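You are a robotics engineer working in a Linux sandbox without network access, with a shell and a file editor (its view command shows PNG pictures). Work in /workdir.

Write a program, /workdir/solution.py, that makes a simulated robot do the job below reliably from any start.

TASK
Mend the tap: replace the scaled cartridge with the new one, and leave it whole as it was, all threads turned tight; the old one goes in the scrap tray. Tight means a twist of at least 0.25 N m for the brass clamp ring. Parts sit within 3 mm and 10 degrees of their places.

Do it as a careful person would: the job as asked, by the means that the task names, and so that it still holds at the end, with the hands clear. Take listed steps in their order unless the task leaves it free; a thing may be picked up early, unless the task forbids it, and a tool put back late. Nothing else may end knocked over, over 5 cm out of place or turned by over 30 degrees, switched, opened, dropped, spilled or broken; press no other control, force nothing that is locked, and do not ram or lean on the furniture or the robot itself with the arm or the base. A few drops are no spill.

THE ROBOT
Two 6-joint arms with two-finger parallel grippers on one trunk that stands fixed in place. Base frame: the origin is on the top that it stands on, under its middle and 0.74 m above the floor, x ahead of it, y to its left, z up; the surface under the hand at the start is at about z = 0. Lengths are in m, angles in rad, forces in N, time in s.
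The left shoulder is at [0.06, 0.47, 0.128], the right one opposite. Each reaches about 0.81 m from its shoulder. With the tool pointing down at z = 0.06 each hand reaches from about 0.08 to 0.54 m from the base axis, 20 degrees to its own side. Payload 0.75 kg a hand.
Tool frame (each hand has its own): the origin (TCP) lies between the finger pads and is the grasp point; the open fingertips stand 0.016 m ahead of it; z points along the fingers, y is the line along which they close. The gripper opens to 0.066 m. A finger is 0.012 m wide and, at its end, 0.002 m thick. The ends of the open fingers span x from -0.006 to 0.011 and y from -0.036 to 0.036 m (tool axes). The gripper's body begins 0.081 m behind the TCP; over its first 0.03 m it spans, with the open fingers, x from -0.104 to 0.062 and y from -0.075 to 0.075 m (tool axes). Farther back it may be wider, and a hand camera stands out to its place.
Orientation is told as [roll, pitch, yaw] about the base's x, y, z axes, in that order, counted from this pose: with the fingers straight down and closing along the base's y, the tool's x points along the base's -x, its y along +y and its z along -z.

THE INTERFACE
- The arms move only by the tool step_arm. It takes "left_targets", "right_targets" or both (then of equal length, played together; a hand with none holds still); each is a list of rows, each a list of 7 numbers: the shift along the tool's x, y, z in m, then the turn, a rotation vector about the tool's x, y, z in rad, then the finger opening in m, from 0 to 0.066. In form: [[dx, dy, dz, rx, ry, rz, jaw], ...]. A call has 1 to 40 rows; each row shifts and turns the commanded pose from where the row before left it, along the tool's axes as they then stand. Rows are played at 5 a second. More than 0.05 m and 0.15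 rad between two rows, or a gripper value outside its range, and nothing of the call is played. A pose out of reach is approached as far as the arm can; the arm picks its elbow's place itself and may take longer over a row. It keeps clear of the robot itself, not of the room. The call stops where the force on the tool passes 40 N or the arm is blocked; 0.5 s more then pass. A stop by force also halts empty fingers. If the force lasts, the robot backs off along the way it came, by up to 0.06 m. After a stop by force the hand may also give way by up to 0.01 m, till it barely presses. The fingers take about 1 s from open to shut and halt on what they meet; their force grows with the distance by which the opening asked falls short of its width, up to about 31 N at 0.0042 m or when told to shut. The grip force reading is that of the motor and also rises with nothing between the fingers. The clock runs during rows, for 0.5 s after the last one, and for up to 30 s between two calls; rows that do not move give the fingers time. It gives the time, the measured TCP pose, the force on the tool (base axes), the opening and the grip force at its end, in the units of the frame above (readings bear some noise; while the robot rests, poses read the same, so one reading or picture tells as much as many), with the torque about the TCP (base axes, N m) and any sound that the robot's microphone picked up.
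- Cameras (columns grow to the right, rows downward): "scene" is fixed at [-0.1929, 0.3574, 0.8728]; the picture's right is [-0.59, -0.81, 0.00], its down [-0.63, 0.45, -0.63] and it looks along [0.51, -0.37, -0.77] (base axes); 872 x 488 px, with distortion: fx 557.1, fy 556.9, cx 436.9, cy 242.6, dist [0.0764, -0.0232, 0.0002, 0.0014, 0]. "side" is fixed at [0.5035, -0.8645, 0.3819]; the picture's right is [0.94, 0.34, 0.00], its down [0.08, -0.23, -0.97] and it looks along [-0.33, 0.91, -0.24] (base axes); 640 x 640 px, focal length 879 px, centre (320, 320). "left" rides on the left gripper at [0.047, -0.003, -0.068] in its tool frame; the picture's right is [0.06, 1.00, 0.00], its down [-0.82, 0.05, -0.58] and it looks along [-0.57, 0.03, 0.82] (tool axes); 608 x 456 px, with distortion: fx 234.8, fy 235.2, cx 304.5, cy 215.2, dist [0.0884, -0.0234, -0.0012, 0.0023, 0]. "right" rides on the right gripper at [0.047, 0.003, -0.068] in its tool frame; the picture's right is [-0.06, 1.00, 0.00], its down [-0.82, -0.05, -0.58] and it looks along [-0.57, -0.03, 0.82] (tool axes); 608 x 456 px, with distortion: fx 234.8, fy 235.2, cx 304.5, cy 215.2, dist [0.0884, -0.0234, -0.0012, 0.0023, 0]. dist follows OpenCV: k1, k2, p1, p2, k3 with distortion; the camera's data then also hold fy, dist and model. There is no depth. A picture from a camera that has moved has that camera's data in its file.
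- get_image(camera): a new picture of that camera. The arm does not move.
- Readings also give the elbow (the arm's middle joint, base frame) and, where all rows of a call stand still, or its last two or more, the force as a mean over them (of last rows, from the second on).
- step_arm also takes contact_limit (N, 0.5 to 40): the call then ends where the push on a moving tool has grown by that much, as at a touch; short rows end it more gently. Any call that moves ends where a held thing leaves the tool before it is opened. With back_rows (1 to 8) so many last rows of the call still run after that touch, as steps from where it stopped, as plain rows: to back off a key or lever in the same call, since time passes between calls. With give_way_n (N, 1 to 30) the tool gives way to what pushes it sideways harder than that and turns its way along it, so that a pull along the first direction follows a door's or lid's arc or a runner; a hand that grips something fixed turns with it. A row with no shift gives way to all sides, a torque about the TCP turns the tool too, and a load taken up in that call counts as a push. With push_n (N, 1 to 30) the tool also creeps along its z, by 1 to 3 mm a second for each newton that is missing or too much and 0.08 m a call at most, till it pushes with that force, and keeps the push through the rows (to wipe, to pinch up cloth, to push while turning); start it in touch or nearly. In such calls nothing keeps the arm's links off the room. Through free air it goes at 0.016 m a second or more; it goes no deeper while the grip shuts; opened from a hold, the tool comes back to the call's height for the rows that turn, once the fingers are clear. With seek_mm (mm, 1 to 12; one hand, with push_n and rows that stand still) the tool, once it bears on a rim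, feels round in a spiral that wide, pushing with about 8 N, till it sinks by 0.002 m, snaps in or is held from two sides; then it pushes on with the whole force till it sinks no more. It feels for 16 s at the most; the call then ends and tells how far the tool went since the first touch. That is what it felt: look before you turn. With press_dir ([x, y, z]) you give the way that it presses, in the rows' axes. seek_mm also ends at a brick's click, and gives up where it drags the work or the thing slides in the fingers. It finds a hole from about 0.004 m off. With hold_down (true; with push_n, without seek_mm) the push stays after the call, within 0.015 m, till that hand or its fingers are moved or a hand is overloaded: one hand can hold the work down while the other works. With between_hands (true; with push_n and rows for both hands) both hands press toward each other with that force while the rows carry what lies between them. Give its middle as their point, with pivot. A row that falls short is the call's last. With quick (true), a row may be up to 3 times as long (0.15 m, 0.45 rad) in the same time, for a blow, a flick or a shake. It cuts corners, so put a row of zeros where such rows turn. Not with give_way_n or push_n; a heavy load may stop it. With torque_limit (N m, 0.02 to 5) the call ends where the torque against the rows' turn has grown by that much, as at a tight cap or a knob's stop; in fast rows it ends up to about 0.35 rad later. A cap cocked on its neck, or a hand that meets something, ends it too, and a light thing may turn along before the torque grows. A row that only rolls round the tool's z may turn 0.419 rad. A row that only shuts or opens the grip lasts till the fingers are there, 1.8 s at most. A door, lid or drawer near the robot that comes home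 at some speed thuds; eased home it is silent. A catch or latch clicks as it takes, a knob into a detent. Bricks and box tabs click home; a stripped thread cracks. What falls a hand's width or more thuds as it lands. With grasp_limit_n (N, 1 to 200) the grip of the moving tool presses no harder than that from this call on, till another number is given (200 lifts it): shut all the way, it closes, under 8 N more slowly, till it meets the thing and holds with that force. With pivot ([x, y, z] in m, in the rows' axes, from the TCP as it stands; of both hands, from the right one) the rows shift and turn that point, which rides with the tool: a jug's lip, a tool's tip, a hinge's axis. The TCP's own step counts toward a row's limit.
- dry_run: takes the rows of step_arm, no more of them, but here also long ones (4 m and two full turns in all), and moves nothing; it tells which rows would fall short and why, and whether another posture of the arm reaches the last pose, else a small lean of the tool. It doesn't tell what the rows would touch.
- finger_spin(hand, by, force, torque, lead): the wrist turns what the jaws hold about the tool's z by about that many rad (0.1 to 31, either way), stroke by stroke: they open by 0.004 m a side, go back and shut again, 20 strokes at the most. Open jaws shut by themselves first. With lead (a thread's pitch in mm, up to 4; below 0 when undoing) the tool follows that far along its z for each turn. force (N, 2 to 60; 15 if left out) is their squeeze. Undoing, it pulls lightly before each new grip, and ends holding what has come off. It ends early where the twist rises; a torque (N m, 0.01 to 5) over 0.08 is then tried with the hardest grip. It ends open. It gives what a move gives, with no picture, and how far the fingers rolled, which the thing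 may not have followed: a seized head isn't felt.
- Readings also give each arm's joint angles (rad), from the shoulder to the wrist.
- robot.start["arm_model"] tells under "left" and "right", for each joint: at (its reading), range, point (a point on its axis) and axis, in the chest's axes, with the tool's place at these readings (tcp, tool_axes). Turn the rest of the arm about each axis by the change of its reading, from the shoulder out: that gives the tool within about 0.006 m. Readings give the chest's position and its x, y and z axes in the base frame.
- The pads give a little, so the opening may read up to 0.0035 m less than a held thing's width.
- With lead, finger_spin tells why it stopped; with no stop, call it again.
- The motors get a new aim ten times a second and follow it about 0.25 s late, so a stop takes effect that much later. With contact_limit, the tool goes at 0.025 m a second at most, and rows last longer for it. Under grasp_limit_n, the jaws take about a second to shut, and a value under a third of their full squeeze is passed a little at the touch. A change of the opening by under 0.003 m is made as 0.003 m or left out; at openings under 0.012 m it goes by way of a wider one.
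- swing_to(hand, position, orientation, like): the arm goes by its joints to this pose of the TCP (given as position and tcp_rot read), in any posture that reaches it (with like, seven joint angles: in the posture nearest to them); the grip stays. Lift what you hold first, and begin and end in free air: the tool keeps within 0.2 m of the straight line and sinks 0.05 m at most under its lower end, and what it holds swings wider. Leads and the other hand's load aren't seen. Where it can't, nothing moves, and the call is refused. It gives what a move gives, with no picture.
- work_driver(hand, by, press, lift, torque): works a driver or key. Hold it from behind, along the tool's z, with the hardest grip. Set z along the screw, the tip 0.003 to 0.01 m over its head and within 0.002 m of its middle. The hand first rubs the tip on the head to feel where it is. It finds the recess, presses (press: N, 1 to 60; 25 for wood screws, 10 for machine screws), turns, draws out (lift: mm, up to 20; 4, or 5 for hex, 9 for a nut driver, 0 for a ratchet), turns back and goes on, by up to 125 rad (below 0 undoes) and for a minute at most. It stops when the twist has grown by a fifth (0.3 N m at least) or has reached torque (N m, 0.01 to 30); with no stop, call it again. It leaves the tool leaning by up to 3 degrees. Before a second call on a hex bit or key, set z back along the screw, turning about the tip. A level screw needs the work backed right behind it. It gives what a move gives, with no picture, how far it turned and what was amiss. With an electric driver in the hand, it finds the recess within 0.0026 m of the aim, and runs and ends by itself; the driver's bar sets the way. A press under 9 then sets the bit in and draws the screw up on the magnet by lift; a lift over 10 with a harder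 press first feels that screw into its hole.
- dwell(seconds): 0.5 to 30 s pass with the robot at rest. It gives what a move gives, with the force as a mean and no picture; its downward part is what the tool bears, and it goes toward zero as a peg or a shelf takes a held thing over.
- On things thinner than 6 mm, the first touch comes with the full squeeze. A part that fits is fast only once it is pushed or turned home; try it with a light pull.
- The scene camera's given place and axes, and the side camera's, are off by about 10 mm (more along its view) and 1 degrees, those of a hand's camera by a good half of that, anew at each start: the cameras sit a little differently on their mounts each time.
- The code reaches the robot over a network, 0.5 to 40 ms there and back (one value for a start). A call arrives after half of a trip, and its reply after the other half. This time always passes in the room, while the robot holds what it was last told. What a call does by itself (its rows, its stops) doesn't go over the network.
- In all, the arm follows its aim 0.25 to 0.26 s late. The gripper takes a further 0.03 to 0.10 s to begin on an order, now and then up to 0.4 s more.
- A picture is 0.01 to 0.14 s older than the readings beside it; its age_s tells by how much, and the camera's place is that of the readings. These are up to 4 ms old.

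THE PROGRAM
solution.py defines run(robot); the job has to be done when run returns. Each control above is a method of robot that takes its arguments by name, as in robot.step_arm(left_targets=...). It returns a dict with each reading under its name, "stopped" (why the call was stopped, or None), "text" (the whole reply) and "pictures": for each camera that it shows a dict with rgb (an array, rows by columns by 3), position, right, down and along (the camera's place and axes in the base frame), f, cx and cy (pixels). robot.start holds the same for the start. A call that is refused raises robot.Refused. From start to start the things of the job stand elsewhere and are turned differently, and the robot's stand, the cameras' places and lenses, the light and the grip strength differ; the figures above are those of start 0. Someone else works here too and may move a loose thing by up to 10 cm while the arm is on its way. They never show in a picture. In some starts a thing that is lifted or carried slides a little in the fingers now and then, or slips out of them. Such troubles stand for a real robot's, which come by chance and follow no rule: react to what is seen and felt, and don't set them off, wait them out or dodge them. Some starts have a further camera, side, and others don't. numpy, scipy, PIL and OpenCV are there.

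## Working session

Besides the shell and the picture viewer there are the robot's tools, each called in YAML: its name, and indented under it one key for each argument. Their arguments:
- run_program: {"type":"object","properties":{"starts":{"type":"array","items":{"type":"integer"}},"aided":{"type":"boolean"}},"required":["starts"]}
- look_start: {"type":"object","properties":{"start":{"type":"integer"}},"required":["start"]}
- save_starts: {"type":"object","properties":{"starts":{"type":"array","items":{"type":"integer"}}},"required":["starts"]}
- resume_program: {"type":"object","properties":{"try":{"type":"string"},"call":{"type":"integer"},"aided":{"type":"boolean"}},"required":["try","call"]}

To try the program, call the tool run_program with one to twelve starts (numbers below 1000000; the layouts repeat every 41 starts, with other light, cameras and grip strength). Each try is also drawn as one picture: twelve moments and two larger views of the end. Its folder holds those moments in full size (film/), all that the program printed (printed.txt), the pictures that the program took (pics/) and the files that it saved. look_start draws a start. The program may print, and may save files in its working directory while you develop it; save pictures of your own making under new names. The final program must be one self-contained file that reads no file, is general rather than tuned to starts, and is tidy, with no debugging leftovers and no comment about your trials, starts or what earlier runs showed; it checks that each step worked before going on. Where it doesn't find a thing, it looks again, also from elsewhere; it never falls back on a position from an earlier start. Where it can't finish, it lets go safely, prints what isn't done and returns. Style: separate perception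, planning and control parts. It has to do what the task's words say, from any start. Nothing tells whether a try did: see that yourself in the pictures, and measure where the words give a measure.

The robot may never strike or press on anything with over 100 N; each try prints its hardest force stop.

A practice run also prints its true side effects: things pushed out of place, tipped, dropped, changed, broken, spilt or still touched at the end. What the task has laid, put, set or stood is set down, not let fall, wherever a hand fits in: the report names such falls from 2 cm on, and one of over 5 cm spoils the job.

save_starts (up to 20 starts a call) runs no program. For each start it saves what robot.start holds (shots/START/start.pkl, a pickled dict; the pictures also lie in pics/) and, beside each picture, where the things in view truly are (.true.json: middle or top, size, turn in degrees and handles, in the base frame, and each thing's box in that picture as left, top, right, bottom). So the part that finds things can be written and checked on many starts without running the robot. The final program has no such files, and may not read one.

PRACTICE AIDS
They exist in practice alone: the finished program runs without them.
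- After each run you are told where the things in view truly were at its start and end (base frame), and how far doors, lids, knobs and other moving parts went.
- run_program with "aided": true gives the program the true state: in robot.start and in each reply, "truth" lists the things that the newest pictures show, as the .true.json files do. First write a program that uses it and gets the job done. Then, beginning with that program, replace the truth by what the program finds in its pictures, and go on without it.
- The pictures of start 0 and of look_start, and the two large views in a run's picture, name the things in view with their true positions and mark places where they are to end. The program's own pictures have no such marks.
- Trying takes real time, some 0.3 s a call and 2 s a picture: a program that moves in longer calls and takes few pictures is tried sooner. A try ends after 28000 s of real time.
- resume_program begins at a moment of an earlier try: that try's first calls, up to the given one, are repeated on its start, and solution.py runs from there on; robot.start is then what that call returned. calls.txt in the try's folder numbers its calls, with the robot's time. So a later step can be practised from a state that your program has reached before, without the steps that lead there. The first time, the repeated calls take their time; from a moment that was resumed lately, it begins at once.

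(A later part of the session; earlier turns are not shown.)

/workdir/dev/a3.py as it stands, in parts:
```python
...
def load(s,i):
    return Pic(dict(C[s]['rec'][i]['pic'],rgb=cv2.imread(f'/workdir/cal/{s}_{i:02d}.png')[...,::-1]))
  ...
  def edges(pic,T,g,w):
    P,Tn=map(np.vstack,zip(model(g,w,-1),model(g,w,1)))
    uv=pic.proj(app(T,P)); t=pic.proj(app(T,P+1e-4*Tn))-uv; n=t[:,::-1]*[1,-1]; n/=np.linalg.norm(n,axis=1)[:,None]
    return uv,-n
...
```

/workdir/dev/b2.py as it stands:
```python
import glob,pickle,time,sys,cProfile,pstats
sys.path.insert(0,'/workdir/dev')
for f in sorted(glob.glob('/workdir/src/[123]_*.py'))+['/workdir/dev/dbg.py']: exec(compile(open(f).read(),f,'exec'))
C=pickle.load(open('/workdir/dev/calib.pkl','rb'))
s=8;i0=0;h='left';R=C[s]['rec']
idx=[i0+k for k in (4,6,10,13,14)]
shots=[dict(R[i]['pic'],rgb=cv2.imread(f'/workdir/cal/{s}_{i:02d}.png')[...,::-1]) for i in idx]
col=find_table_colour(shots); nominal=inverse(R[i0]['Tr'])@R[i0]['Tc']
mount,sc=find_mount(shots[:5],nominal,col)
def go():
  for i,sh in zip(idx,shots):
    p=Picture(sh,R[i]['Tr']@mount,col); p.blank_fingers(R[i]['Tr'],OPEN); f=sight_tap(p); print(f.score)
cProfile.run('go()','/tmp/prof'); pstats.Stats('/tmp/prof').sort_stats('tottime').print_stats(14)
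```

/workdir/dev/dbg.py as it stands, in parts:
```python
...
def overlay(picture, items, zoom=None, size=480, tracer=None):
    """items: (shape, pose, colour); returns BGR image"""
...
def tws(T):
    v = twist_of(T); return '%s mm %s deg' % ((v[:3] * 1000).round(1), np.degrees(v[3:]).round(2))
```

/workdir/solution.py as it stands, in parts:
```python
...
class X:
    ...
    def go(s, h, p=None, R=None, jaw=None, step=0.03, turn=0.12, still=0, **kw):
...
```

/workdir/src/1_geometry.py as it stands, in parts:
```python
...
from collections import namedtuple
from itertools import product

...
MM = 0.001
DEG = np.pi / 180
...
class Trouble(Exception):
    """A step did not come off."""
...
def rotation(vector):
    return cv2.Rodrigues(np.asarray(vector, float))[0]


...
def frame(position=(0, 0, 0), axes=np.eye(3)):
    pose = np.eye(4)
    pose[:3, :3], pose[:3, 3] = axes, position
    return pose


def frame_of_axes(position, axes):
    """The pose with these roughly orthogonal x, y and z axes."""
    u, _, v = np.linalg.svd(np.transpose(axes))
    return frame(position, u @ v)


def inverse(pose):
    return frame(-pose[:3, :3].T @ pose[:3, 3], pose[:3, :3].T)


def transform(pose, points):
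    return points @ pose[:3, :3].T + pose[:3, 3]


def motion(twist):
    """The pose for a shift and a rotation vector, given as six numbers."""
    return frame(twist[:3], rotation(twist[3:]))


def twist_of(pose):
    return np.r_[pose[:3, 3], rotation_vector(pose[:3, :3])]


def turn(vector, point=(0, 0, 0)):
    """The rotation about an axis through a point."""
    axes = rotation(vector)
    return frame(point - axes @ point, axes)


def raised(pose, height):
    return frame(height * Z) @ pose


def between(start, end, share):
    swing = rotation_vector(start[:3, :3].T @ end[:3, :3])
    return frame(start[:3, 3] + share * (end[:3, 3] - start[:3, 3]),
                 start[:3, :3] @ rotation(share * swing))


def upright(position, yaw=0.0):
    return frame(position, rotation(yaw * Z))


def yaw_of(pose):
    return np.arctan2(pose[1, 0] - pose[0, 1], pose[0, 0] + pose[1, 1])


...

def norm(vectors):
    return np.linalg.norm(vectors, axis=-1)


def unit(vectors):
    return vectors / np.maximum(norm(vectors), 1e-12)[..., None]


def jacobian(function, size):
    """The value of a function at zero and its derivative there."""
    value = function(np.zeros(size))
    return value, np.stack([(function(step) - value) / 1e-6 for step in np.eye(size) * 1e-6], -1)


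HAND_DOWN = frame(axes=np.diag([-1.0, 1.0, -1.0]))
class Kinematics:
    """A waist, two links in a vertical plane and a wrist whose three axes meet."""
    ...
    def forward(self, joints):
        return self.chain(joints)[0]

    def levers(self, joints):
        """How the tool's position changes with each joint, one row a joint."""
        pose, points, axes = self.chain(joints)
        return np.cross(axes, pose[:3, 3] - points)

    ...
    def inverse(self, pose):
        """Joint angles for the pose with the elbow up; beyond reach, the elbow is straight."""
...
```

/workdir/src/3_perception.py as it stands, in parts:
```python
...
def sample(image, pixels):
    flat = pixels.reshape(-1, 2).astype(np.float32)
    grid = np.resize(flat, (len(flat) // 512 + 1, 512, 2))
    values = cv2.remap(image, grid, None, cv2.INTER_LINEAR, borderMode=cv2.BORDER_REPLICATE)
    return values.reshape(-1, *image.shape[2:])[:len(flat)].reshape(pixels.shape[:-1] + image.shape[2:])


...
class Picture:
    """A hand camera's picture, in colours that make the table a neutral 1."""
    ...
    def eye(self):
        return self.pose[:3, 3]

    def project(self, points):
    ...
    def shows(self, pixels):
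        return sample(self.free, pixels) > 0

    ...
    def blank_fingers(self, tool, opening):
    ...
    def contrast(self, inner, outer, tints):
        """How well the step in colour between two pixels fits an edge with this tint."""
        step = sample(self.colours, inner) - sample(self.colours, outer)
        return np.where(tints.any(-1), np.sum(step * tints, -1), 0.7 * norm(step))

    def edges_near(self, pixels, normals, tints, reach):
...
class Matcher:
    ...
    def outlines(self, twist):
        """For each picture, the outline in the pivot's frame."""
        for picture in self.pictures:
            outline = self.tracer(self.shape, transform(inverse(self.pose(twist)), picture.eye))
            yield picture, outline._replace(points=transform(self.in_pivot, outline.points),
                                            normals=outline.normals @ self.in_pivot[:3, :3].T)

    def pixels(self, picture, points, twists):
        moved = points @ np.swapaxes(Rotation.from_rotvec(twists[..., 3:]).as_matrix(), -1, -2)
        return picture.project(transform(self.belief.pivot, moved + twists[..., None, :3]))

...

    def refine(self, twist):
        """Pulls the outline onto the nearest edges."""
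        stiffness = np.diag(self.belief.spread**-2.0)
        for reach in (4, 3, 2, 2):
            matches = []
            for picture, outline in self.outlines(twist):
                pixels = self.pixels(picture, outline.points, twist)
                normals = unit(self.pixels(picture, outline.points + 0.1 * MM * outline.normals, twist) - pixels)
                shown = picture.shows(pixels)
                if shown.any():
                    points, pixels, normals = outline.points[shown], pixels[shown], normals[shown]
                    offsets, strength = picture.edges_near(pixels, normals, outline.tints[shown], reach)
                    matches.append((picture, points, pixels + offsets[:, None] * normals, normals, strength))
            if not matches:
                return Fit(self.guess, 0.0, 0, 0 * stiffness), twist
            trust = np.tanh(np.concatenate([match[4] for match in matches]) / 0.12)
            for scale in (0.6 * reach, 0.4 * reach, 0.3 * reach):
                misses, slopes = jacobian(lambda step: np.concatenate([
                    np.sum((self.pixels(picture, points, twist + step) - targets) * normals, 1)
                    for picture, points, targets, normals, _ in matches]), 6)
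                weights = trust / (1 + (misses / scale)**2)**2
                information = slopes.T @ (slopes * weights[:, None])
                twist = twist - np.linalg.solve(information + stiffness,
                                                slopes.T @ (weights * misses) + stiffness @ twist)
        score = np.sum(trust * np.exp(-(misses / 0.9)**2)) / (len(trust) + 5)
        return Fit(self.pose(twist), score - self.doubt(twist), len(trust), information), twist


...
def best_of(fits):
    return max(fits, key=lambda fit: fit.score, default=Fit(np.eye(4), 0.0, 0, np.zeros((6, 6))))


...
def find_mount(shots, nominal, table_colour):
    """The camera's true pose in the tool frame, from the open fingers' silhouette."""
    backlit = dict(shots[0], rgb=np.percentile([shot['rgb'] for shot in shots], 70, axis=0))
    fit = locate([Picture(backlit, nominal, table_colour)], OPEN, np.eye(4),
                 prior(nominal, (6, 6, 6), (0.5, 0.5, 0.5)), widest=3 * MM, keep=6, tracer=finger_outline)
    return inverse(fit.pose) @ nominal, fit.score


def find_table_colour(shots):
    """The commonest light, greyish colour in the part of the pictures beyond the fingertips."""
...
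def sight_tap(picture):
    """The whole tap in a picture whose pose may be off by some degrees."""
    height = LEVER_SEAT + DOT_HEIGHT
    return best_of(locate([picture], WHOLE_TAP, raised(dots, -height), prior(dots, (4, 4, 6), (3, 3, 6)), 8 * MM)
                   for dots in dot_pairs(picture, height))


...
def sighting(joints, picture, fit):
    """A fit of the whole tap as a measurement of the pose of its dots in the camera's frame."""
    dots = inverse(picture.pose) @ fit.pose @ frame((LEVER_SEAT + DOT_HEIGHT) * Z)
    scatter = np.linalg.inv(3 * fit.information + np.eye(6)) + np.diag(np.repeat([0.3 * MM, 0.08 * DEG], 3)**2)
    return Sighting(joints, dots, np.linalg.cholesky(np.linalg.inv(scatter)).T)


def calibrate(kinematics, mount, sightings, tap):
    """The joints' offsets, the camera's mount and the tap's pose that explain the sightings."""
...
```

```bash
cd /workdir; python - <<'E'
import re
s=open('src/3_perception.py').read()
a=s.index("    def pixels(self, picture, points, twists):"); b=s.index("    def refine(self, twist):")
s=s[:a]+'''    def pixels(self, picture, points, twist):
        return picture.project(transform(self.belief.pivot @ motion(twist), points))

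    def doubt(self, twists):
        return 0.004 * np.sum((twists / self.belief.spread)**2, -1)

    def scores(self, around, steps, band):
        """How well each step from a twist fits, judged across a band along the edges."""
        total, count, expected = 0, 0, 0
        for picture, outline in self.outlines(around):
            every = slice(None, None, max(1, len(outline.points) // 60))
            across = outline.normals * np.minimum(band, outline.depths)[:, None]
            points = np.array([outline.points - across, outline.points + across])[:, every]
            pixels, slopes = jacobian(lambda step: self.pixels(picture, points, around + step), 6)
            inner, outer = [(np.float32(steps) @ np.float32(slope.reshape(-1, 6).T)).reshape(len(steps), -1, 2)
                            + np.float32(start) for start, slope in zip(pixels, slopes)]
            shown = picture.shows(inner) & picture.shows(outer)
            total += np.sum(shown * np.tanh(4 * picture.contrast(inner, outer, outline.tints[every])), 1)
            count += shown.sum(1)
            expected += points.shape[1]
        return total / (count + 0.25 * expected + 1) - self.doubt(around + steps)

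    def search(self, widest, keep):
        """Promising twists, found by sampling ever closer round the best so far."""
        random = np.random.default_rng(0)
        points = np.vstack([outline.points for _, outline in self.outlines(np.zeros(6))])
        effect = np.r_[1, 1, 1, [np.sqrt(np.mean(norm(np.cross(axis, points))**2)) for axis in np.eye(3)]]
        finest = 1.2 * min(norm(p.eye - self.guess[:3, 3]) / p.focal[0] for p in self.pictures)
        spread, twists = self.belief.spread, np.zeros((1, 6))
        band = np.clip(0.6 * np.max(spread * effect), finest, widest)
        while True:
            count = int(np.clip(6 * np.prod(1 + 1.5 * spread * effect / band), 100, 12000 // len(twists)))
            steps = np.r_[np.zeros((1, 6)), random.normal(size=(count, 6))] * spread
            scores = np.concatenate([self.scores(around, steps, band) for around in twists])
            tried = (twists[:, None] + steps).reshape(-1, 6)[np.argsort(-scores)[:300]]
            twists = tried[:0]
            while len(tried) and len(twists) < keep:
                twists = np.r_[twists, tried[:1]]
                tried = tried[norm((tried - tried[0]) * effect) > band]
            if band <= finest:
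                return twists
            spread = np.minimum(self.belief.spread, 0.7 * band / effect)
            band = max(band / 2, finest)

'''+s[b:]
s=s.replace('''        step = sample(self.colours, inner) - sample(self.colours, outer)
        return np.where(tints.any(-1), np.sum(step * tints, -1), 0.7 * norm(step))
''','''        step = sample(self.colours, inner) - sample(self.colours, outer)
        return np.where(tints.any(-1), dot(step, np.float32(tints)), 0.7 * norm(step))
''')
s=s.replace('''    flat = pixels.reshape(-1, 2).astype(np.float32)
    grid = np.resize(flat, (len(flat) // 512 + 1, 512, 2))
    values = cv2.remap(image, grid, None, cv2.INTER_LINEAR, borderMode=cv2.BORDER_REPLICATE)
    return values.reshape(-1, *image.shape[2:])[:len(flat)].reshape(pixels.shape[:-1] + image.shape[2:])
''','''    """The image's values at an array of pixels that has two or three dimensions."""
    grid = np.float32(pixels).reshape(len(pixels), -1, 2)
    values = cv2.remap(image, grid, None, cv2.INTER_LINEAR, borderMode=cv2.BORDER_REPLICATE)
    return values.reshape(pixels.shape[:-1] + image.shape[2:])
''')
open('src/3_perception.py','w').write(s)
s=open('src/1_geometry.py').read()
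s=s.replace('''def norm(vectors):
    return np.linalg.norm(vectors, axis=-1)
''','''def dot(first, second):
    return np.einsum('...i,...i', first, second)


def norm(vectors):
    return np.sqrt(dot(vectors, vectors))
''')
open('src/1_geometry.py','w').write(s)
E
python dev/b2.py | cut -c1-150
```

```text
0.7026043491707636
0.7324456208248434
0.7395183776760037
0.684373746970011
0.6826638070745321
Thu Dec 31 18:59:29 2026    /tmp/prof

         883894 function calls (883714 primitive calls) in 2.468 seconds

   Ordered by: internal time
   List reduced from 192 to 14 due to restriction <14>

   ncalls  tottime  percall  cumtime  percall filename:lineno(function)
     2220    0.579    0.000    0.579    0.000 {remap}
    13895    0.281    0.000    0.281    0.000 {built-in method numpy._core._multiarray_umath.c_einsum}
     8190    0.231    0.000    0.333    0.000 /workdir/src/2_shapes.py:48(hides)
      135    0.167    0.001    1.451    0.011 /workdir/src/3_perception.py:125(scores)
     6475    0.164    0.000    0.300    0.000 /workdir/src/3_perception.py:43(project)
      855    0.104    0.000    0.813    0.001 /workdir/src/3_perception.py:83(contrast)
    25735    0.090    0.000    0.090    0.000 {method 'reduce' of 'numpy.ufunc' objects}
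     1170    0.067    0.000    0.216    0.000 /workdir/src/2_shapes.py:32(outline)
       15    0.051    0.003    1.540    0.103 /workdir/src/3_perception.py:141(search)
    13730    0.044    0.000    0.044    0.000 /workdir/src/1_geometry.py:51(transform)
       45    0.043    0.001    0.043    0.001 {GaussianBlur}
     6930    0.039    0.000    0.039    0.000 {Rodrigues}
      240    0.034    0.000    0.082    0.000 /workdir/src/3_perception.py:88(edges_near)
```

```bash
cd /workdir; python - <<'E'
import pickle,collections
seen=set()
for r in ('008_start0','009_start0','012_start1','013_start0'):
    try: L=pickle.load(open(f'runs/{r}/log.pkl','rb'))
    except Exception as e: print(r,e); continue
    for name,args,rep,cmd in L:
        t=[l for l in rep.get('text','').split('\n') if not l.startswith(('left_','right_','chest','time'))]
        key=(name,str(rep.get('stopped'))[:25],''.join(c for c in ' '.join(t)[:60] if not c.isdigit()))
        if key not in seen and name!='get_image':
            seen.add(key); print(r,name,{k:v for k,v in args.items() if 'targets' not in k},'|',rep.get('stopped'),'|',' / '.join(t)[:420])
print(L[0][2].keys()); print(L[0][2].get('arm_model',{}).get('left',{}).get('range'))
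E
cat dev/e8.py | head -60
```

```text
008_start0 start {} | None | taken
008_start0 finger_spin {'hand': 'left', 'by': -3.14, 'lead': -1.5, 'force': 20} | the arm has no room for the strokes | fingers rolled: -1.571 / strokes: 5 / stopped: the arm has no room for the strokes
008_start0 finger_spin {'hand': 'left', 'by': -3.14, 'lead': -1.5, 'force': 20} | None | fingers rolled: -0.14 / strokes: 3
008_start0 finger_spin {'hand': 'left', 'by': -3.14, 'lead': -1.5, 'force': 20} | it turns too hard, or the strokes slip, at about 1.33 N m | fingers rolled: -0.349 / strokes: 3 / stopped: it turns too hard, or the strokes slip, at about 1.33 N m
008_start0 finger_spin {'hand': 'left', 'by': -3.14, 'lead': -1.5, 'force': 20} | the force on the tool changed by as much as was asked; the commanded pose is now the measured one | stopped: the force on the tool changed by as much as was asked; the commanded pose is now the measured one / fingers rolled: -0.07 / strokes: 1
009_start0 step_arm {} | None | left joints allow a turn about the tool's z of: [5.76, -0.175]
012_start1 [Errno 2] No such file or directory: 'runs/012_start1/log.pkl'
dict_keys(['stopped', 'text', 'time', 'left_position', 'left_tcp_rot', 'left_ft_force', 'left_moment', 'left_width', 'left_finger_force', 'left_joint angles', 'left_elbow', 'right_position', 'right_tcp_rot', 'right_ft_force', 'right_moment', 'right_width', 'right_finger_force', 'right_joint angles', 'right_elbow', 'chest position', 'chest axes', 'taken', 'truth', 'pictures', 'arm_model'])
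[[-3.05433, 3.05433], [-1.81514, 1.22173], [0.0, 0.0], [0.03491, 3.10669], [-3.05433, 3.05433], [-1.8326, 2.19911], [-3.05433, 3.05433]]
def run(robot):
    x = X(robot); h = 'left'
    K = Kin(robot.start['arm_model'][h])
    def st(tag):
        q = np.array(x.last[h + '_joint angles'])[IDX]; p, R = x.pose(h)
        qr = K.ik(T_(R, p), q); qc = K.ik(T_(x.cmd[h][1], x.cmd[h][0]), q)
        print(f'{tag:12s}', np.degrees(qr - ref[0]).round(2), 'lag', np.degrees(qc - qr).round(2), 'dp', ((p - x.cmd[h][0]) * 1000).round(1), x.last[h + '_ft_force'])
        return qr, qc
    ref = [np.zeros(6)]
    P = np.array([0.25, 0.08, 0.22]); R = Rz(-1.1) @ R0
    x.go(h, P + [0, 0, 0.03], R); x.go(h, P, still=1); qr, qc = st('start'); ref[0] = qr
    x.call('dwell', seconds=3); st('dwell')
    x.go(h, still=5); st('still')
    for a in (0.01, -0.01, 0.05, -0.05, 0.2, -0.2, 0.4, -0.4):
        x.roll(h, a); st(f'roll {a}')
    def goq(q, **k):
        T = K.fk(q); x.go(h, T[:3, 3], T[:3, :3], **k)
    for j in (0, 1, 2, 3, 4):
        qr, qc = st('joint %d' % j)
        for d in [0.3] * 4 + [-0.3] * 9 + [0.3] * 5:
            qc[j] += np.radians(d * (1.5 if j == 1 else 1)); goq(qc)
            q = K.ik(T_(*x.pose(h)[::-1]), qc); print(f'{np.degrees(q[j]-qr[j]):.2f}/{np.degrees(qc[j]-q[j]):.2f}', end=' ')
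        print()
    st('end')
    for k in range(5): x.rel(h, [0, 0, -0.004]); st('down')
    for k in range(6): x.rel(h, [0, 0, 0.004]); st('up')
    x.rel(h, [0, 0, -0.02], step=0.002); st('slow down')
    x.rel(h, [0, 0, 0.03], step=0.002); st('slow up')
```

```bash
cd /workdir; cat > src/4_planning.py <<'E'


# ---------------------------------------------------------------------------------------------
# Planning
# ---------------------------------------------------------------------------------------------

ROW_TIME = 0.2
LEAST_BEND = 0.3                                  # of the elbow
JOINT_MARGIN = 6 * DEG


def in_reach(kinematics, pose, bend=LEAST_BEND):
    joints = kinematics.inverse(pose)
    low, high = kinematics.limits.T
    return joints[2] > bend and np.all((joints > low + JOINT_MARGIN) & (joints < high - JOINT_MARGIN))


def outward(kinematics, point):
    """The level direction from the shoulder to the point."""
    return unit((point - kinematics.shoulder) * [1, 1, 0])


def hand_pose(kinematics, point, lean=0.0, roll=0.0, sideways=0.0, in_tool=(0, 0, 0)):
    """The tool's pose with a point of its own frame at the given point.

    The fingers point down, leaning away from the shoulder and sideways, and the wrist is rolled
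    anticlockwise from its middle.
    """
    out = outward(kinematics, point)
    axes = (rotation(np.arctan2(out[1], out[0]) * Z) @ rotation(sideways * X) @ rotation(-lean * Y)
            @ rotation(roll * Z) @ HAND_DOWN[:3, :3])
    return frame(point - axes @ in_tool, axes)


def leaned_into_reach(kinematics, pose, point=None, bend=LEAST_BEND):
    """The pose, leaned outward about a point no more than the arm needs to reach it."""
    point = pose[:3, 3] if point is None else point
    axis = np.cross(outward(kinematics, point), Z)
    for lean in np.arange(0, 80, 2) * DEG:
        leaned = turn(axis * lean, point) @ pose
        if kinematics.inverse(leaned)[2] > bend:
            return leaned
    raise Trouble('a place is out of reach')


def path_between(kinematics, start, end, speed):
    """Joint angles, row by row, along a straight line; the wrist rolls within its range."""
    first, last = (kinematics.forward(np.r_[joints[:5], 0]) for joints in (start, end))
    step = twist_of(inverse(first) @ last)
    count = int(max(norm(step[:3]) / (speed * ROW_TIME), (norm(step[3:]) + abs(end[5] - start[5])) / 0.11)) + 1
    even = np.arange(1, count + 1) / count
    shares = (even + even**2 * (3 - 2 * even)) / 2
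    return [np.r_[kinematics.inverse(between(first, last, share))[:5], start[5] + share * (end[5] - start[5])]
            for share in shares]


def views_of_dots(kinematics, dots):
    """Poses from which the camera sees the lever's dots and the plate, with the wrist well varied."""
    for lean, sideways, roll in DEG * np.array([(0, 0, -120), (20, 0, -60), (10, 20, -20), (0, 0, 20), (10, -20, 60),
                                                (0, 0, 110), (20, 10, 150)]):
        pose = hand_pose(kinematics, dots, lean, roll, sideways, in_tool=MM * np.array([20, 0, 75]))
        yield leaned_into_reach(kinematics, pose, dots, bend=0.45)
E
cat > src/5_control.py <<'E'


# ---------------------------------------------------------------------------------------------
# Control
# ---------------------------------------------------------------------------------------------

Shot = namedtuple('Shot', 'data reading opening')


class Arm:
    """One arm with its gripper and camera, steered by its true joint angles.

    A joint's true angle is its reading plus an offset. Friction keeps the reading behind the
    command by a trail that depends on the way it last moved; the trails are learnt on the go.
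    """
    STIFFNESS = np.array([43, 265, 227, 10, 37, 10.4])          # N m per rad
    TRAILS = DEG * np.array([[-0.15, -1.3, -0.55, -0.15, -0.35, -0.35], [0.12, 0.7, 0.45, 0.15, 0.3, 0.3]])

    def __init__(self, robot, side):
        start = robot.start
        self.robot, self.side = robot, side
        self.kinematics = Kinematics(start['arm_model'][side], frame_of_axes(start['chest position'], start['chest axes']))
        self.offsets, self.trails, self.senses = np.zeros(6), self.TRAILS.copy(), np.zeros(6, int)
        self.jaw, self.table_colour = OPEN, None
        self._read(start)
        camera = start['pictures'][side]
        self.mount = inverse(self.read_pose) @ frame_of_axes(
            camera['position'], [camera[key] for key in ('right', 'down', 'along')])
        self._command_anew()

    @property
    def joints(self):
        return self.reading + self.offsets

    @property
    def pose(self):
        return self.kinematics.forward(self.joints)

    def shoot(self):
        return Shot(self.robot.get_image(camera=self.side)['pictures'][self.side], self.reading, self.opening)

    def picture(self, shot):
        tool = self.kinematics.forward(shot.reading + self.offsets)
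        picture = Picture(shot.data, tool @ self.mount, self.table_colour)
        picture.blank_fingers(tool, shot.opening)
        return picture

    def look(self):
        return self.picture(self.shoot())

    def _read(self, reply):
        axes = Rotation.from_euler('xyz', reply[self.side + '_tcp_rot']).as_matrix()
        self.read_pose = frame(reply[self.side + '_position'], axes @ HAND_DOWN[:3, :3])
        self.reading = self.kinematics.inverse(self.read_pose)
        self.opening = reply[self.side + '_width']
        return reply

    def _command_anew(self):
        """Makes the commanded pose known again; rows only tell how it changes."""
        self.command = self.read_pose
        angles = Rotation.from_matrix((self.command @ HAND_DOWN)[:3, :3]).as_euler('xyz')
        with suppress(self.robot.Refused):
            self._read(self.robot.swing_to(hand=self.side, position=self.command[:3, 3].tolist(),
                                           orientation=angles.tolist()))

    def _rows(self, start, poses):
        rows = []
        for pose in poses:
            step = twist_of(inverse(start) @ pose)
            only_rolls = norm(step[[0, 1, 3, 4]]) < 1e-9
            count = int(max(norm(step[:3]) / 0.049, norm(step[3:]) / (0.41 if only_rolls else 0.149))) + 1
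            stages = [between(start, pose, k / count) for k in range(count + 1)]
            rows += [[*twist_of(inverse(a) @ b).round(9).tolist(), float(self.jaw)] for a, b in zip(stages, stages[1:])]
            start = pose
        return rows

    def _play(self, poses, **options):
        """Commands these poses, a row each, and tells whether all were played."""
        rows, self.command = self._rows(self.command, poses), poses[-1]
        for first in range(0, len(rows), 40):
            reply = self._read(self.robot.step_arm(**{self.side + '_targets': rows[first:first + 40]}, **options))
            if reply['stopped'] or 'out of reach' in reply['text']:
                self._command_anew()
                return False
        return True

    def _follow(self, path, force=np.zeros(3), slack=np.zeros(6)):
        """Follows a path of true joint angles, pressing with a force on what it meets.

        A joint that is within its slack of the path's end is left alone.
        """
        idle = np.all(np.abs(np.array(path) - self.joints) < slack, axis=0)
        here, held, commands = self.joints, self.kinematics.inverse(self.command), []
        for joints in path:
            moves = (np.abs(joints - here) > 0.01 * DEG) & ~idle
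            self.senses, here = np.where(moves, joints > here, self.senses), np.where(moves, joints, here)
            load = self.kinematics.levers(joints) @ force / self.STIFFNESS
            commands.append(np.where(idle, held, joints - self.offsets + self.trails[self.senses, range(6)] + load))
        return self._play([self.kinematics.forward(joints) for joints in commands + commands[-1:]]), ~idle

    def _learn(self, driven):
        trail = np.clip(self.kinematics.inverse(self.command) - self.reading,
                        self.TRAILS[self.senses, range(6)] - 1.2 * DEG, self.TRAILS[self.senses, range(6)] + 1.2 * DEG)
        self.trails[self.senses[driven], driven] = trail[driven]

    def move(self, pose, speed=0.15):
        """Goes straight to the pose through free air."""
        goal = self.kinematics.inverse(pose)
        played, _ = self._follow(path_between(self.kinematics, self.joints, goal, speed))
        if not played:
            raise Trouble(f'the {self.side} arm was stopped on its way')

    def settle(self, pose, speed=0.1, within=0.5 * MM, tries=5):
        """Goes to the pose through free air and corrects till it is there."""
        goal, slack = self.kinematics.inverse(pose), np.zeros(6)
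        for _ in range(tries):
            played, driven = self._follow(path_between(self.kinematics, self.joints, goal, speed), slack=slack)
            if not played:
                raise Trouble(f'the {self.side} arm was stopped on its way')
            self._learn(driven)
            miss = twist_of(inverse(pose) @ self.pose)
            if norm(miss[:3]) < within and norm(miss[3:]) < within / 0.08:
                return
            slack = 0.3 * within / np.maximum(norm(self.kinematics.levers(goal)), 0.08)

    def press(self, pose, force, speed=0.03):
        """Goes toward the pose and ends up pressing with the force, if something is in the way."""
        self._follow(path_between(self.kinematics, self.joints, self.kinematics.inverse(pose), speed), force)

    def grip(self, opening, **options):
        self.jaw = opening
        self._play([self.command] * 2, **options)

    def roll(self, angle, rise=0.0, step=0.4, **options):
        """Rolls the wrist alone, anticlockwise as seen from behind, while it draws back by the rise."""
        count = int(abs(angle) / step) + 1
        return self._play([self.command @ upright(-rise * share * Z, -angle * share)
                           for share in np.arange(1, count + 1) / count], **options)
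E
sed -i 's/^from itertools import product/from contextlib import suppress\nfrom itertools import product/' src/1_geometry.py
cat > dev/mk.py <<'E'
#!/usr/bin/env python
"""mk.py [extra files]: solution.py = src/1..5 + given files (default src/6_task.py)"""
import sys,glob
extra=sys.argv[1:] or ['/workdir/src/6_task.py']
s=''.join(open(f).read() for f in sorted(glob.glob('/workdir/src/[1-5]_*.py'))+extra)
compile(s,'solution.py','exec'); open('/workdir/solution.py','w').write(s); print(len(s.split('\n')),'lines')
E
cat > dev/devlib.py <<'E'


import pickle, time, os
class Spy:
    """records calls; can replay an earlier log for the first n calls"""
    def __init__(s, robot, replay=None, n=0):
        s.robot = robot; s.Refused = robot.Refused; s.log = []; s.truth = {}; s.replay = []
        s.start = robot.start
        if replay:
            old = pickle.load(open(replay + '/log.pkl', 'rb')); s.start = old[0][2]; s.replay = old[1:n + 1]
        s.last = {}; s.keep('start', {}, s.start)
    def keep(s, name, args, r):
        s.log.append((name, args, r))
        if isinstance(r, dict):
            s.last.update(r)
            for t in r.get('truth') or []: s.truth[t['name']] = t
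    def __getattr__(s, name):
        def call(**args):
            if s.replay:
                n, a, r = s.replay.pop(0); assert n == name, (n, name, len(s.log))
            else:
                try: r = getattr(s.robot, name)(**args)
                except s.Refused as e: r = str(e)
            s.keep(name, args, r)
            if isinstance(r, str): say('REFUSED', name, r); raise s.Refused(r)
            if r.get('stopped') or 'out of reach' in r.get('text', '') and name != 'dry_run': say('STOP', name, r.get('stopped'), [l for l in r['text'].split('\n') if 'reach' in l])
            return r
        return call
    def save(s): pickle.dump(s.log, open('log.pkl', 'wb'))
SPY = [None]
def say(*a):
    with open('dev.txt', 'a') as f: print('#%d' % (len(SPY[0].log) - 1), *a, file=f)
def snap(name, im): cv2.imwrite('%03d_%s.png' % (len(SPY[0].log) - 1, name), im)
def true_tap(spy):
    t = spy.truth['spare basin tap']; a = np.radians(t['yaw'])
    return upright(np.r_[t['centre'][:2], 0] + rotation(a * Z) @ (0, 0.02, 0), a)
def tr(name):
    t = SPY[0].truth.get(name)
    return t and '%s %s yaw %s tilt %s z %s' % (name, t.get('centre'), t.get('yaw'), t.get('tilt'), t.get('foot_top_z'))
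def run(robot):
    spy = SPY[0] = Spy(robot, *RESUME)
    try: experiment(spy)
    except Exception:
        import traceback; say(traceback.format_exc()); print(traceback.format_exc()[-600:])
    finally: spy.save()
RESUME = ()
E
cat > dev/f1.py <<'E'

def vantage(arm):
    sign = np.sign(arm.kinematics.shoulder[1])
    for (x, y), rolls in (((0.24, 0.40), (110, 0, -110)), ((0.24, 0.17), (-110, 0, 110))):
        for roll in rolls:
            yield leaned_into_reach(arm.kinematics, hand_pose(arm.kinematics, np.array([x, sign * y, 0.32]), roll=roll * DEG))
def rest(arm):
    sign = np.sign(arm.kinematics.shoulder[1])
    arm.move(hand_pose(arm.kinematics, np.array([0.27, sign * 0.45, 0.32])))
def calib(spy, arm, tap=None):
    t0 = time.time()
    shots = []
    for pose in vantage(arm):
        arm.move(pose); shots.append(arm.shoot())
    arm.table_colour = find_table_colour([s.data for s in shots]); nominal = arm.mount
    arm.mount, score = find_mount([s.data for s in shots], nominal, arm.table_colour)
    fits = [sight_tap(arm.picture(s)) for s in shots]
    say(arm.side, 'mount', tws(inverse(nominal) @ arm.mount), round(score, 2), 'survey', [round(float(f.score), 2) for f in fits])
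    fit = best_of(fits)
    dots = transform(fit.pose, (LEVER_SEAT + DOT_HEIGHT) * Z); tap = upright(dots * [1, 1, 0], yaw_of(fit.pose))
    S = []; sc = []; mount = arm.mount
    for k, pose in enumerate(views_of_dots(arm.kinematics, dots)):
        if k == 0: arm.move(leaned_into_reach(arm.kinematics, raised(pose, 0.04)))
        arm.move(pose); shot = arm.shoot(); shots.append(shot); p = arm.picture(shot); f = sight_tap(p); sc.append(round(float(f.score), 2))
        snap('cal', overlay(p, [(WHOLE_TAP, f.pose, (0, 255, 0))]))
        if f.score > 0.5: S.append(sighting(shot.reading, p, f))
    arm.offsets, arm.mount, tap, n = calibrate(arm.kinematics, mount, S, tap)
    say(sc, 'offsets', np.degrees(arm.offsets).round(2), 'tap err', tws(inverse(true_tap(spy)) @ tap), n, '%.0fs' % (time.time() - t0))
    return tap, shots
def experiment(spy):
    L, R = Arm(spy, 'left'), Arm(spy, 'right')
    rest(R); tl, _ = calib(spy, L)
    rng = np.random.default_rng(0)
    for k in range(8):
        P = hand_pose(L.kinematics, tl[:3, 3] + (0, 0, 0.21) + rng.normal(size=3) * [0.01, 0.01, 0.01], roll=rng.normal())
        P = leaned_into_reach(L.kinematics, P); n = len(spy.log); L.settle(P); a = tws(inverse(P) @ L.pose); n = len(spy.log) - n
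        P = raised(P, -0.015); L.settle(P, 0.03, tries=1)
        say('settle', n, a, '| down', tws(inverse(P) @ L.pose), np.degrees(L.trails[:, 1]).round(2))
    L.move(leaned_into_reach(L.kinematics, raised(L.pose, 0.05))); rest(L); t2, _ = calib(spy, R); R.move(leaned_into_reach(R.kinematics, raised(R.pose, 0.05))); rest(R)
E
python dev/mk.py dev/dbg.py dev/devlib.py dev/f1.py
```

```text
891 lines
```

run_program:
  starts: [0,1,37,5]
  aided: true

```text
start 0: the program ran to its end; ended at 191 s after 101 calls; force stops 0; side effects: none; picture: runs/014_start0/film.png
truly, at the start (base frame, m): spare basin tap middle [0.226, 0.099, 0.055], turned -75.0 degrees; new cartridge middle [0.302, 0.354, 0.042], turned -153.0 degrees; chrome dome middle [0.245, 0.105, 0.117], turned -75.0 degrees; chrome lever middle [0.207, 0.094, 0.15], turned -75.0 degrees; scrap top [0.244, -0.141, 0.004], turned -81.0 degrees; cartridge board middle [0.257, 0.362, 0.004], turned -61.0 degrees; tap leaflet middle [0.527, 0.162, 0.133], turned -81.0 degrees; blue shorts middle [0.539, -0.299, 0.033], its own corners (two of the hem, then the upper outer ends) [[0.493, -0.289, 0.001], [0.502, -0.419, 0.001], [0.607, -0.417, 0.006], [0.632, -0.269, 0.002]], the middle of its top edge [0.559, -0.375, 0.001], 18% lying open
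truly, at the end (base frame, m): spare basin tap middle [0.226, 0.099, 0.055], turned -75.0 degrees; new cartridge middle [0.302, 0.354, 0.042], turned -153.0 degrees; chrome dome middle [0.245, 0.105, 0.117], turned -75.0 degrees; chrome lever middle [0.207, 0.094, 0.15], turned -75.0 degrees; scrap top [0.244, -0.141, 0.004], turned -81.0 degrees; cartridge board middle [0.257, 0.362, 0.004], turned -61.0 degrees; blue shorts middle [0.539, -0.299, 0.033], its own corners (two of the hem, then the upper outer ends) [[0.493, -0.289, 0.001], [0.502, -0.419, 0.001], [0.607, -0.417, 0.006], [0.632, -0.269, 0.002]], the middle of its top edge [0.559, -0.375, 0.001], 18% lying open; scrap tray middle [0.244, -0.141, 0.018], turned -81.0 degrees

start 1: the program ran to its end; ended at 197 s after 106 calls; force stops 0; side effects: none; picture: runs/014_start1/film.png
truly, at the start (base frame, m): spare basin tap middle [0.255, 0.03, 0.055], turned -47.0 degrees; new cartridge middle [0.302, 0.287, 0.042], turned 96.0 degrees; chrome dome middle [0.269, 0.043, 0.117], turned -47.0 degrees; chrome lever middle [0.24, 0.016, 0.15], turned -47.0 degrees; scrap top [0.287, -0.262, 0.004], turned -112.0 degrees; cartridge board middle [0.251, 0.252, 0.004], turned -116.0 degrees; scrap tray middle [0.287, -0.262, 0.018], turned -112.0 degrees; tap leaflet middle [0.528, 0.009, 0.133], turned -88.0 degrees
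truly, at the end (base frame, m): spare basin tap middle [0.255, 0.03, 0.055], turned -47.0 degrees; new cartridge middle [0.302, 0.287, 0.042], turned 96.0 degrees; chrome dome middle [0.269, 0.043, 0.117], turned -47.0 degrees; chrome lever middle [0.24, 0.016, 0.15], turned -47.0 degrees; scrap top [0.287, -0.262, 0.004], turned -112.0 degrees; scrap tray middle [0.287, -0.262, 0.018], turned -112.0 degrees; cartridge board middle [0.251, 0.252, 0.004], turned -116.0 degrees; blue shorts middle [0.539, -0.349, 0.033], its own corners (two of the hem, then the upper outer ends) [[0.493, -0.339, 0.001], [0.502, -0.469, 0.001], [0.607, -0.467, 0.006], [0.632, -0.319, 0.002]], the middle of its top edge [0.559, -0.425, 0.001], 18% lying open; iron middle [0.14, 0.82, 0.215], turned 70.0 degrees
truly, parts that move: iron heat dial turns from 0 (shut) to 270 (open) degrees: 0 at the start, 0 to 0 on the way, 0 at the end

start 37: the program ran to its end; ended at 194 s after 106 calls; force stops 0; side effects: none; picture: runs/014_start37/film.png
truly, at the start (base frame, m): spare basin tap middle [0.314, 0.144, 0.055], turned -90.0 degrees; new cartridge middle [0.221, 0.409, 0.034], turned 8.0 degrees; chrome dome middle [0.334, 0.143, 0.117], turned -90.0 degrees; chrome lever middle [0.294, 0.144, 0.15], turned -90.0 degrees; scrap top [0.276, -0.145, 0.004], turned -64.0 degrees; cartridge board middle [0.367, 0.353, 0.004], turned -119.0 degrees; blue shorts middle [0.539, -0.299, 0.033], its own corners (two of the hem, then the upper outer ends) [[0.493, -0.289, 0.001], [0.502, -0.419, 0.001], [0.607, -0.417, 0.006], [0.632, -0.269, 0.002]], the middle of its top edge [0.559, -0.375, 0.001], 18% lying open
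truly, at the end (base frame, m): spare basin tap middle [0.314, 0.144, 0.055], turned -90.0 degrees; new cartridge middle [0.221, 0.409, 0.034], turned 8.0 degrees; chrome dome middle [0.334, 0.143, 0.117], turned -90.0 degrees; chrome lever middle [0.294, 0.144, 0.15], turned -90.0 degrees; scrap top [0.276, -0.145, 0.004], turned -64.0 degrees; cartridge board middle [0.367, 0.353, 0.004], turned -119.0 degrees; blue shorts middle [0.539, -0.299, 0.033], its own corners (two of the hem, then the upper outer ends) [[0.493, -0.289, 0.001], [0.502, -0.419, 0.001], [0.607, -0.417, 0.006], [0.632, -0.269, 0.002]], the middle of its top edge [0.559, -0.375, 0.001], 18% lying open; scrap tray middle [0.276, -0.145, 0.018], turned -64.0 degrees

start 5: the program ran to its end; ended at 198 s after 105 calls; force stops 0; side effects: none; picture: runs/014_start5/film.png
truly, at the start (base frame, m): spare basin tap middle [0.18, 0.009, 0.055], turned -91.0 degrees; new cartridge middle [0.148, 0.183, 0.018], turned -58.0 degrees; chrome dome middle [0.2, 0.008, 0.117], turned -91.0 degrees; chrome lever middle [0.16, 0.009, 0.15], turned -91.0 degrees; scrap top [0.241, -0.192, 0.004], turned -108.0 degrees; scrap tray middle [0.241, -0.192, 0.018], turned -108.0 degrees; cartridge board middle [0.272, 0.263, 0.004], turned -103.0 degrees; tap leaflet middle [0.527, 0.063, 0.133], turned -101.0 degrees; blue shorts middle [0.539, -0.349, 0.033], its own corners (two of the hem, then the upper outer ends) [[0.493, -0.339, 0.001], [0.502, -0.469, 0.001], [0.607, -0.467, 0.006], [0.632, -0.319, 0.002]], the middle of its top edge [0.559, -0.425, 0.001], 18% lying open
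truly, at the end (base frame, m): spare basin tap middle [0.18, 0.009, 0.055], turned -91.0 degrees; new cartridge middle [0.148, 0.183, 0.018], turned -58.0 degrees; chrome dome middle [0.2, 0.008, 0.117], turned -91.0 degrees; chrome lever middle [0.16, 0.009, 0.15], turned -91.0 degrees; scrap top [0.241, -0.192, 0.004], turned -108.0 degrees; cartridge board middle [0.272, 0.263, 0.004], turned -103.0 degrees; scrap tray middle [0.241, -0.192, 0.018], turned -108.0 degrees; blue shorts middle [0.539, -0.349, 0.033], its own corners (two of the hem, then the upper outer ends) [[0.493, -0.339, 0.001], [0.502, -0.469, 0.001], [0.607, -0.467, 0.006], [0.632, -0.319, 0.002]], the middle of its top edge [0.559, -0.425, 0.001], 18% lying open; iron heat dial middle [0.145, 0.834, 0.218], turned to 0.0 degrees (shut 0.0, open 270.0); iron middle [0.14, 0.82, 0.215], turned 70.0 degrees
truly, parts that move: iron heat dial turns from 0 (shut) to 270 (open) degrees: 0 at the start, 0 to 0 on the way, 0 at the end
```

```bash
cd /workdir; for s in 0 1 37 5; do echo == $s; cat runs/014_start$s/dev.txt; done
```

```text
== 0
#15 left mount [-1.7 -3.3 -5.1] mm [0.22 0.53 0.32] deg 0.93 survey [0.27, 0.77, 0.13, 0.89, 0.83, 0.79]
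#30 [0.83, 0.73, 0.29, 0.82, 0.82, 0.83, 0.82] offsets [ 0.    0.21 -0.27 -0.55  0.99  1.79] tap err [-2.5 -0.8  0. ] mm [0.   0.   0.75] deg 6 51s
#36 settle 5 [-1.5 -0.1 -0.5] mm [ 0.08 -0.43  0.04] deg | down [0.5 0.3 0.2] mm [0.12 0.2  0.06] deg [-1.76  0.16]
#42 settle 5 [ 1.1 -0.   0.1] mm [ 0.02  0.12 -0.15] deg | down [-0.6  0.4 -0.5] mm [ 0.02 -0.05 -0.23] deg [-1.79  0.14]
#46 settle 3 [ 0.4 -0.   0.2] mm [0.01 0.12 0.18] deg | down [ 0.   0.6 -0.2] mm [-0.1   0.    0.21] deg [-2.05 -0.13]
#50 settle 3 [-0.1  0.1 -0.1] mm [-0.04 -0.16  0.02] deg | down [-1.1  1.3  0.3] mm [-0.27 -0.17  0.04] deg [-1.68  0.19]
#56 settle 5 [ 0.5  0.1 -0.1] mm [0.01 0.14 0.09] deg | down [ 0.1 -0.2 -0.7] mm [ 0.01  0.02 -0.4 ] deg [-1.78  0.07]
#62 settle 5 [-0.  0. -1.] mm [-0.01 -0.22 -0.33] deg | down [-0.3 -0.1  1. ] mm [0.1 0.2 0.1] deg [-1.85  0.04]
#65 settle 2 [-0.  -0.4 -0.2] mm [-0.02 -0.05  0.15] deg | down [-0.2  0.2  3.1] mm [0.2  0.19 0.06] deg [-1.85  0.01]
#69 settle 3 [ 0.4  0.2 -0. ] mm [-0.15 -0.01 -0.23] deg | down [-0.4  0.8 -1.6] mm [-0.03  0.23  0.26] deg [-1.84 -0.11]
#83 right mount [ 0.5 -6.9 -9.2] mm [ 0.16 -0.4   0.07] deg 0.92 survey [0.11, 0.1, 0.1, 0.17, 0.73, 0.78]
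#99 [0.8, 0.8, 0.8, 0.66, 0.7, 0.83, 0.83] offsets [-0.    0.19  0.33 -1.23 -0.96 -1.33] tap err [3.3 4.9 0. ] mm [0.   0.   0.44] deg 6 48s
== 1
#15 left mount [1.7 4.2 1.2] mm [-0.08  0.49  0.29] deg 0.93 survey [0.16, 0.09, 0.14, 0.8, 0.79, 0.16]
#30 [0.81, 0.66, 0.18, 0.73, 0.76, 0.76, 0.75] offsets [-0.    0.23 -0.33 -3.35  1.06 -2.94] tap err [-1.6  7.6  0. ] mm [0.   0.   1.34] deg 6 51s
#36 settle 5 [-0.4 -0.4  3.9] mm [-0.08  0.67  0.01] deg | down [-4.  -0.7  2.1] mm [-0.08 -0.08  0.03] deg [-2.5 -0.5]
#42 settle 5 [ 1.  -0.5 -0.4] mm [-0.1   0.03  0.24] deg | down [-0.2 -0.7  2.7] mm [ 0.08 -0.14 -0.34] deg [-2.5 -0.5]
#48 settle 5 [ 0.1 -0.4  0.4] mm [ 0.08  0.01 -0.19] deg | down [-0.9 -0.1 -3. ] mm [ 0.08 -0.02  0.34] deg [-2.5 -0.5]
#54 settle 5 [-0.  -0.7  0.4] mm [ 0.28  0.02 -0.33] deg | down [-2.   1.5 -4.4] mm [-0.42 -0.39 -0.03] deg [-2.5  -0.46]
#60 settle 5 [ 0.9  0.5 -0.6] mm [-0.09  0.18 -0.05] deg | down [-0.3 -0.2  0.1] mm [ 0.11 -0.06  0.31] deg [-2.47 -0.39]
#63 settle 2 [-0.1  0.2  0.2] mm [ 0.03 -0.13  0.14] deg | down [ 0.5 -1.9  0.7] mm [-0.01  0.06 -0.16] deg [-2.35 -0.37]
#69 settle 5 [-0.1  0.2  0.8] mm [-0.09 -0.02  0.05] deg | down [-0.4  0.6  0.6] mm [-0.04 -0.02  0.16] deg [-2.5  -0.38]
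#75 settle 5 [0.8 1.8 0.1] mm [0.07 0.07 0.31] deg | down [-0.   0.8  0.6] mm [-0.06  0.    0.2 ] deg [-2.5  -0.36]
#89 right mount [ 9.6 -1.5  3.5] mm [-0.24 -0.04 -0.08] deg 0.92 survey [0.18, 0.42, 0.15, 0.37, 0.73, 0.78]
#104 [0.66, 0.71, 0.65, 0.74, 0.71, 0.79, 0.73] offsets [-0.    0.11  0.3  -3.17 -2.6  -1.43] tap err [15.5  6.1  0. ] mm [ 0.    0.   -1.03] deg 7 48s
== 37
#15 left mount [ 1.6 -0.8  2.6] mm [-0.24  0.12 -0.5 ] deg 0.94 survey [0.1, 0.16, 0.11, 0.17, 0.14, 0.8]
#30 [0.78, 0.45, 0.71, 0.68, 0.58, 0.7, 0.75] offsets [ 0.   -0.1   0.25 -1.72  2.19  0.48] tap err [-4.2 -6.1  0. ] mm [ 0.   0.  -0.2] deg 6 49s
#36 settle 5 [2.3 0.2 3.9] mm [-0.05  0.56  0.05] deg | down [-1.  -0.1 -0.3] mm [ 0.06  0.15 -0.16] deg [-2.29 -0.37]
#40 settle 3 [ 0.1 -0.1 -0.2] mm [ 0.19 -0.   -0.03] deg | down [-0.3 -0.1 -0.2] mm [0.02 0.06 0.1 ] deg [-2.3  -0.35]
#44 settle 3 [-0.1 -0.1 -0. ] mm [-0.02 -0.01  0.01] deg | down [ 0.4  0.1 -0.6] mm [-0.01  0.29  0.31] deg [-2.31 -0.5 ]
#50 settle 5 [0.6 0.4 1. ] mm [0.03 0.08 0.03] deg | down [ 0.1 -0.1 -0.1] mm [ 0.02  0.02 -0.01] deg [-2.25 -0.27]
#56 settle 5 [0.9 1.5 0.4] mm [-0.2   0.48  0.15] deg | down [0.5 0.6 1.3] mm [-0.08  0.22 -0.32] deg [-2.2  -0.16]
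#62 settle 5 [ 2.  -0.3  0.7] mm [-0.01  0.3  -0.07] deg | down [-1.   0.1 -2. ] mm [ 0.24 -0.08  0.02] deg [-2.14 -0.19]
#68 settle 5 [-0.1 -0.2  0.2] mm [-0.02 -0.03 -0.06] deg | down [0.3 0.4 1.6] mm [-0.24 -0.15 -0.09] deg [-2.28 -0.15]
#74 settle 5 [1.  0.2 0.8] mm [0.03 0.14 0.06] deg | down [ 0.1  0.  -0.9] mm [ 0.04 -0.21  0.03] deg [-2.12  0.09]
#88 right mount [ 5.8  0.7 -3.5] mm [-0.43 -0.24  0.62] deg 0.92 survey [0.06, 0.08, 0.06, 0.13, 0.68, 0.13]
#104 [0.59, 0.64, 0.65, 0.63, 0.5, 0.71, 0.63] offsets [-0.   -0.04 -0.06  2.6   1.73 -0.44] tap err [ -6.1 -16.    0. ] mm [0.   0.   0.15] deg 6 47s
== 5
#15 left mount [ 1.3  4.  -5. ] mm [-0.42  1.06  0.25] deg 0.9 survey [0.13, 0.15, 0.07, 0.16, 0.11, 0.1]
#31 [0.15, 0.18, 0.2, 0.17, 0.16, 0.69, 0.76] offsets [-0.01 -0.04  0.09 -0.57  0.85 -1.43] tap err [-2.  -2.7  0. ] mm [0.  0.  0.4] deg 2 51s
#37 settle 5 [-1.7  0.3 -0.6] mm [ 0.   -0.5   0.13] deg | down [-0.7 -1.6 -0.1] mm [0.01 0.13 0.15] deg [-2.5  0.7]
#43 settle 5 [-0.8  0.1  0.9] mm [-0.48  0.17 -0.07] deg | down [-0.9 -0.6 -2.1] mm [-0.14  0.04  0.02] deg [-2.5  0. ]
#49 settle 5 [0.2 0.3 3. ] mm [ 0.18  0.22 -0.34] deg | down [-0.1 -0.8  3.2] mm [-0.23  0.06  0.03] deg [-2.5 -0.5]
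#55 settle 5 [ 0.2  0.5 -0.2] mm [-0.14 -0.03 -0.07] deg | down [-0.7  0.7 -3.8] mm [-0.14 -0.14  0.18] deg [-2.45 -0.43]
#61 settle 5 [ 0.2  0.3 -0.1] mm [ 0.03 -0.07 -0.04] deg | down [-0.4 -0.1 -0.4] mm [-0.2  -0.    0.05] deg [-2.5  -0.48]
#66 settle 4 [ 0.2 -0.  -0.1] mm [-0.17  0.    0.26] deg | down [ 0.4 -0.2 -1.2] mm [ 0.23 -0.07  0.07] deg [-2.32 -0.48]
#68 settle 1 [-0.  -0.1  0.2] mm [ 0.05 -0.31  0.1 ] deg | down [ 0.3  0.9 -1.6] mm [-0.05  0.09  0.01] deg [-2.45 -0.3 ]
#74 settle 5 [-0.3 -0.  -1.6] mm [-0.12  0.02 -0.22] deg | down [ 1.6 -0.6  1.9] mm [ 0.    0.18 -0.24] deg [-2.25 -0.3 ]
#88 right mount [ 2.3 -4.6 -5.9] mm [-0.09 -0.66  0.25] deg 0.92 survey [0.09, 0.16, 0.14, 0.11, 0.17, 0.76]
#103 [0.75, 0.74, 0.77, 0.72, 0.73, 0.79, 0.74] offsets [-0.    0.15 -0.22  0.82 -2.32 -2.11] tap err [-1.9  6.8  0. ] mm [0.   0.   0.03] deg 6 49s
```

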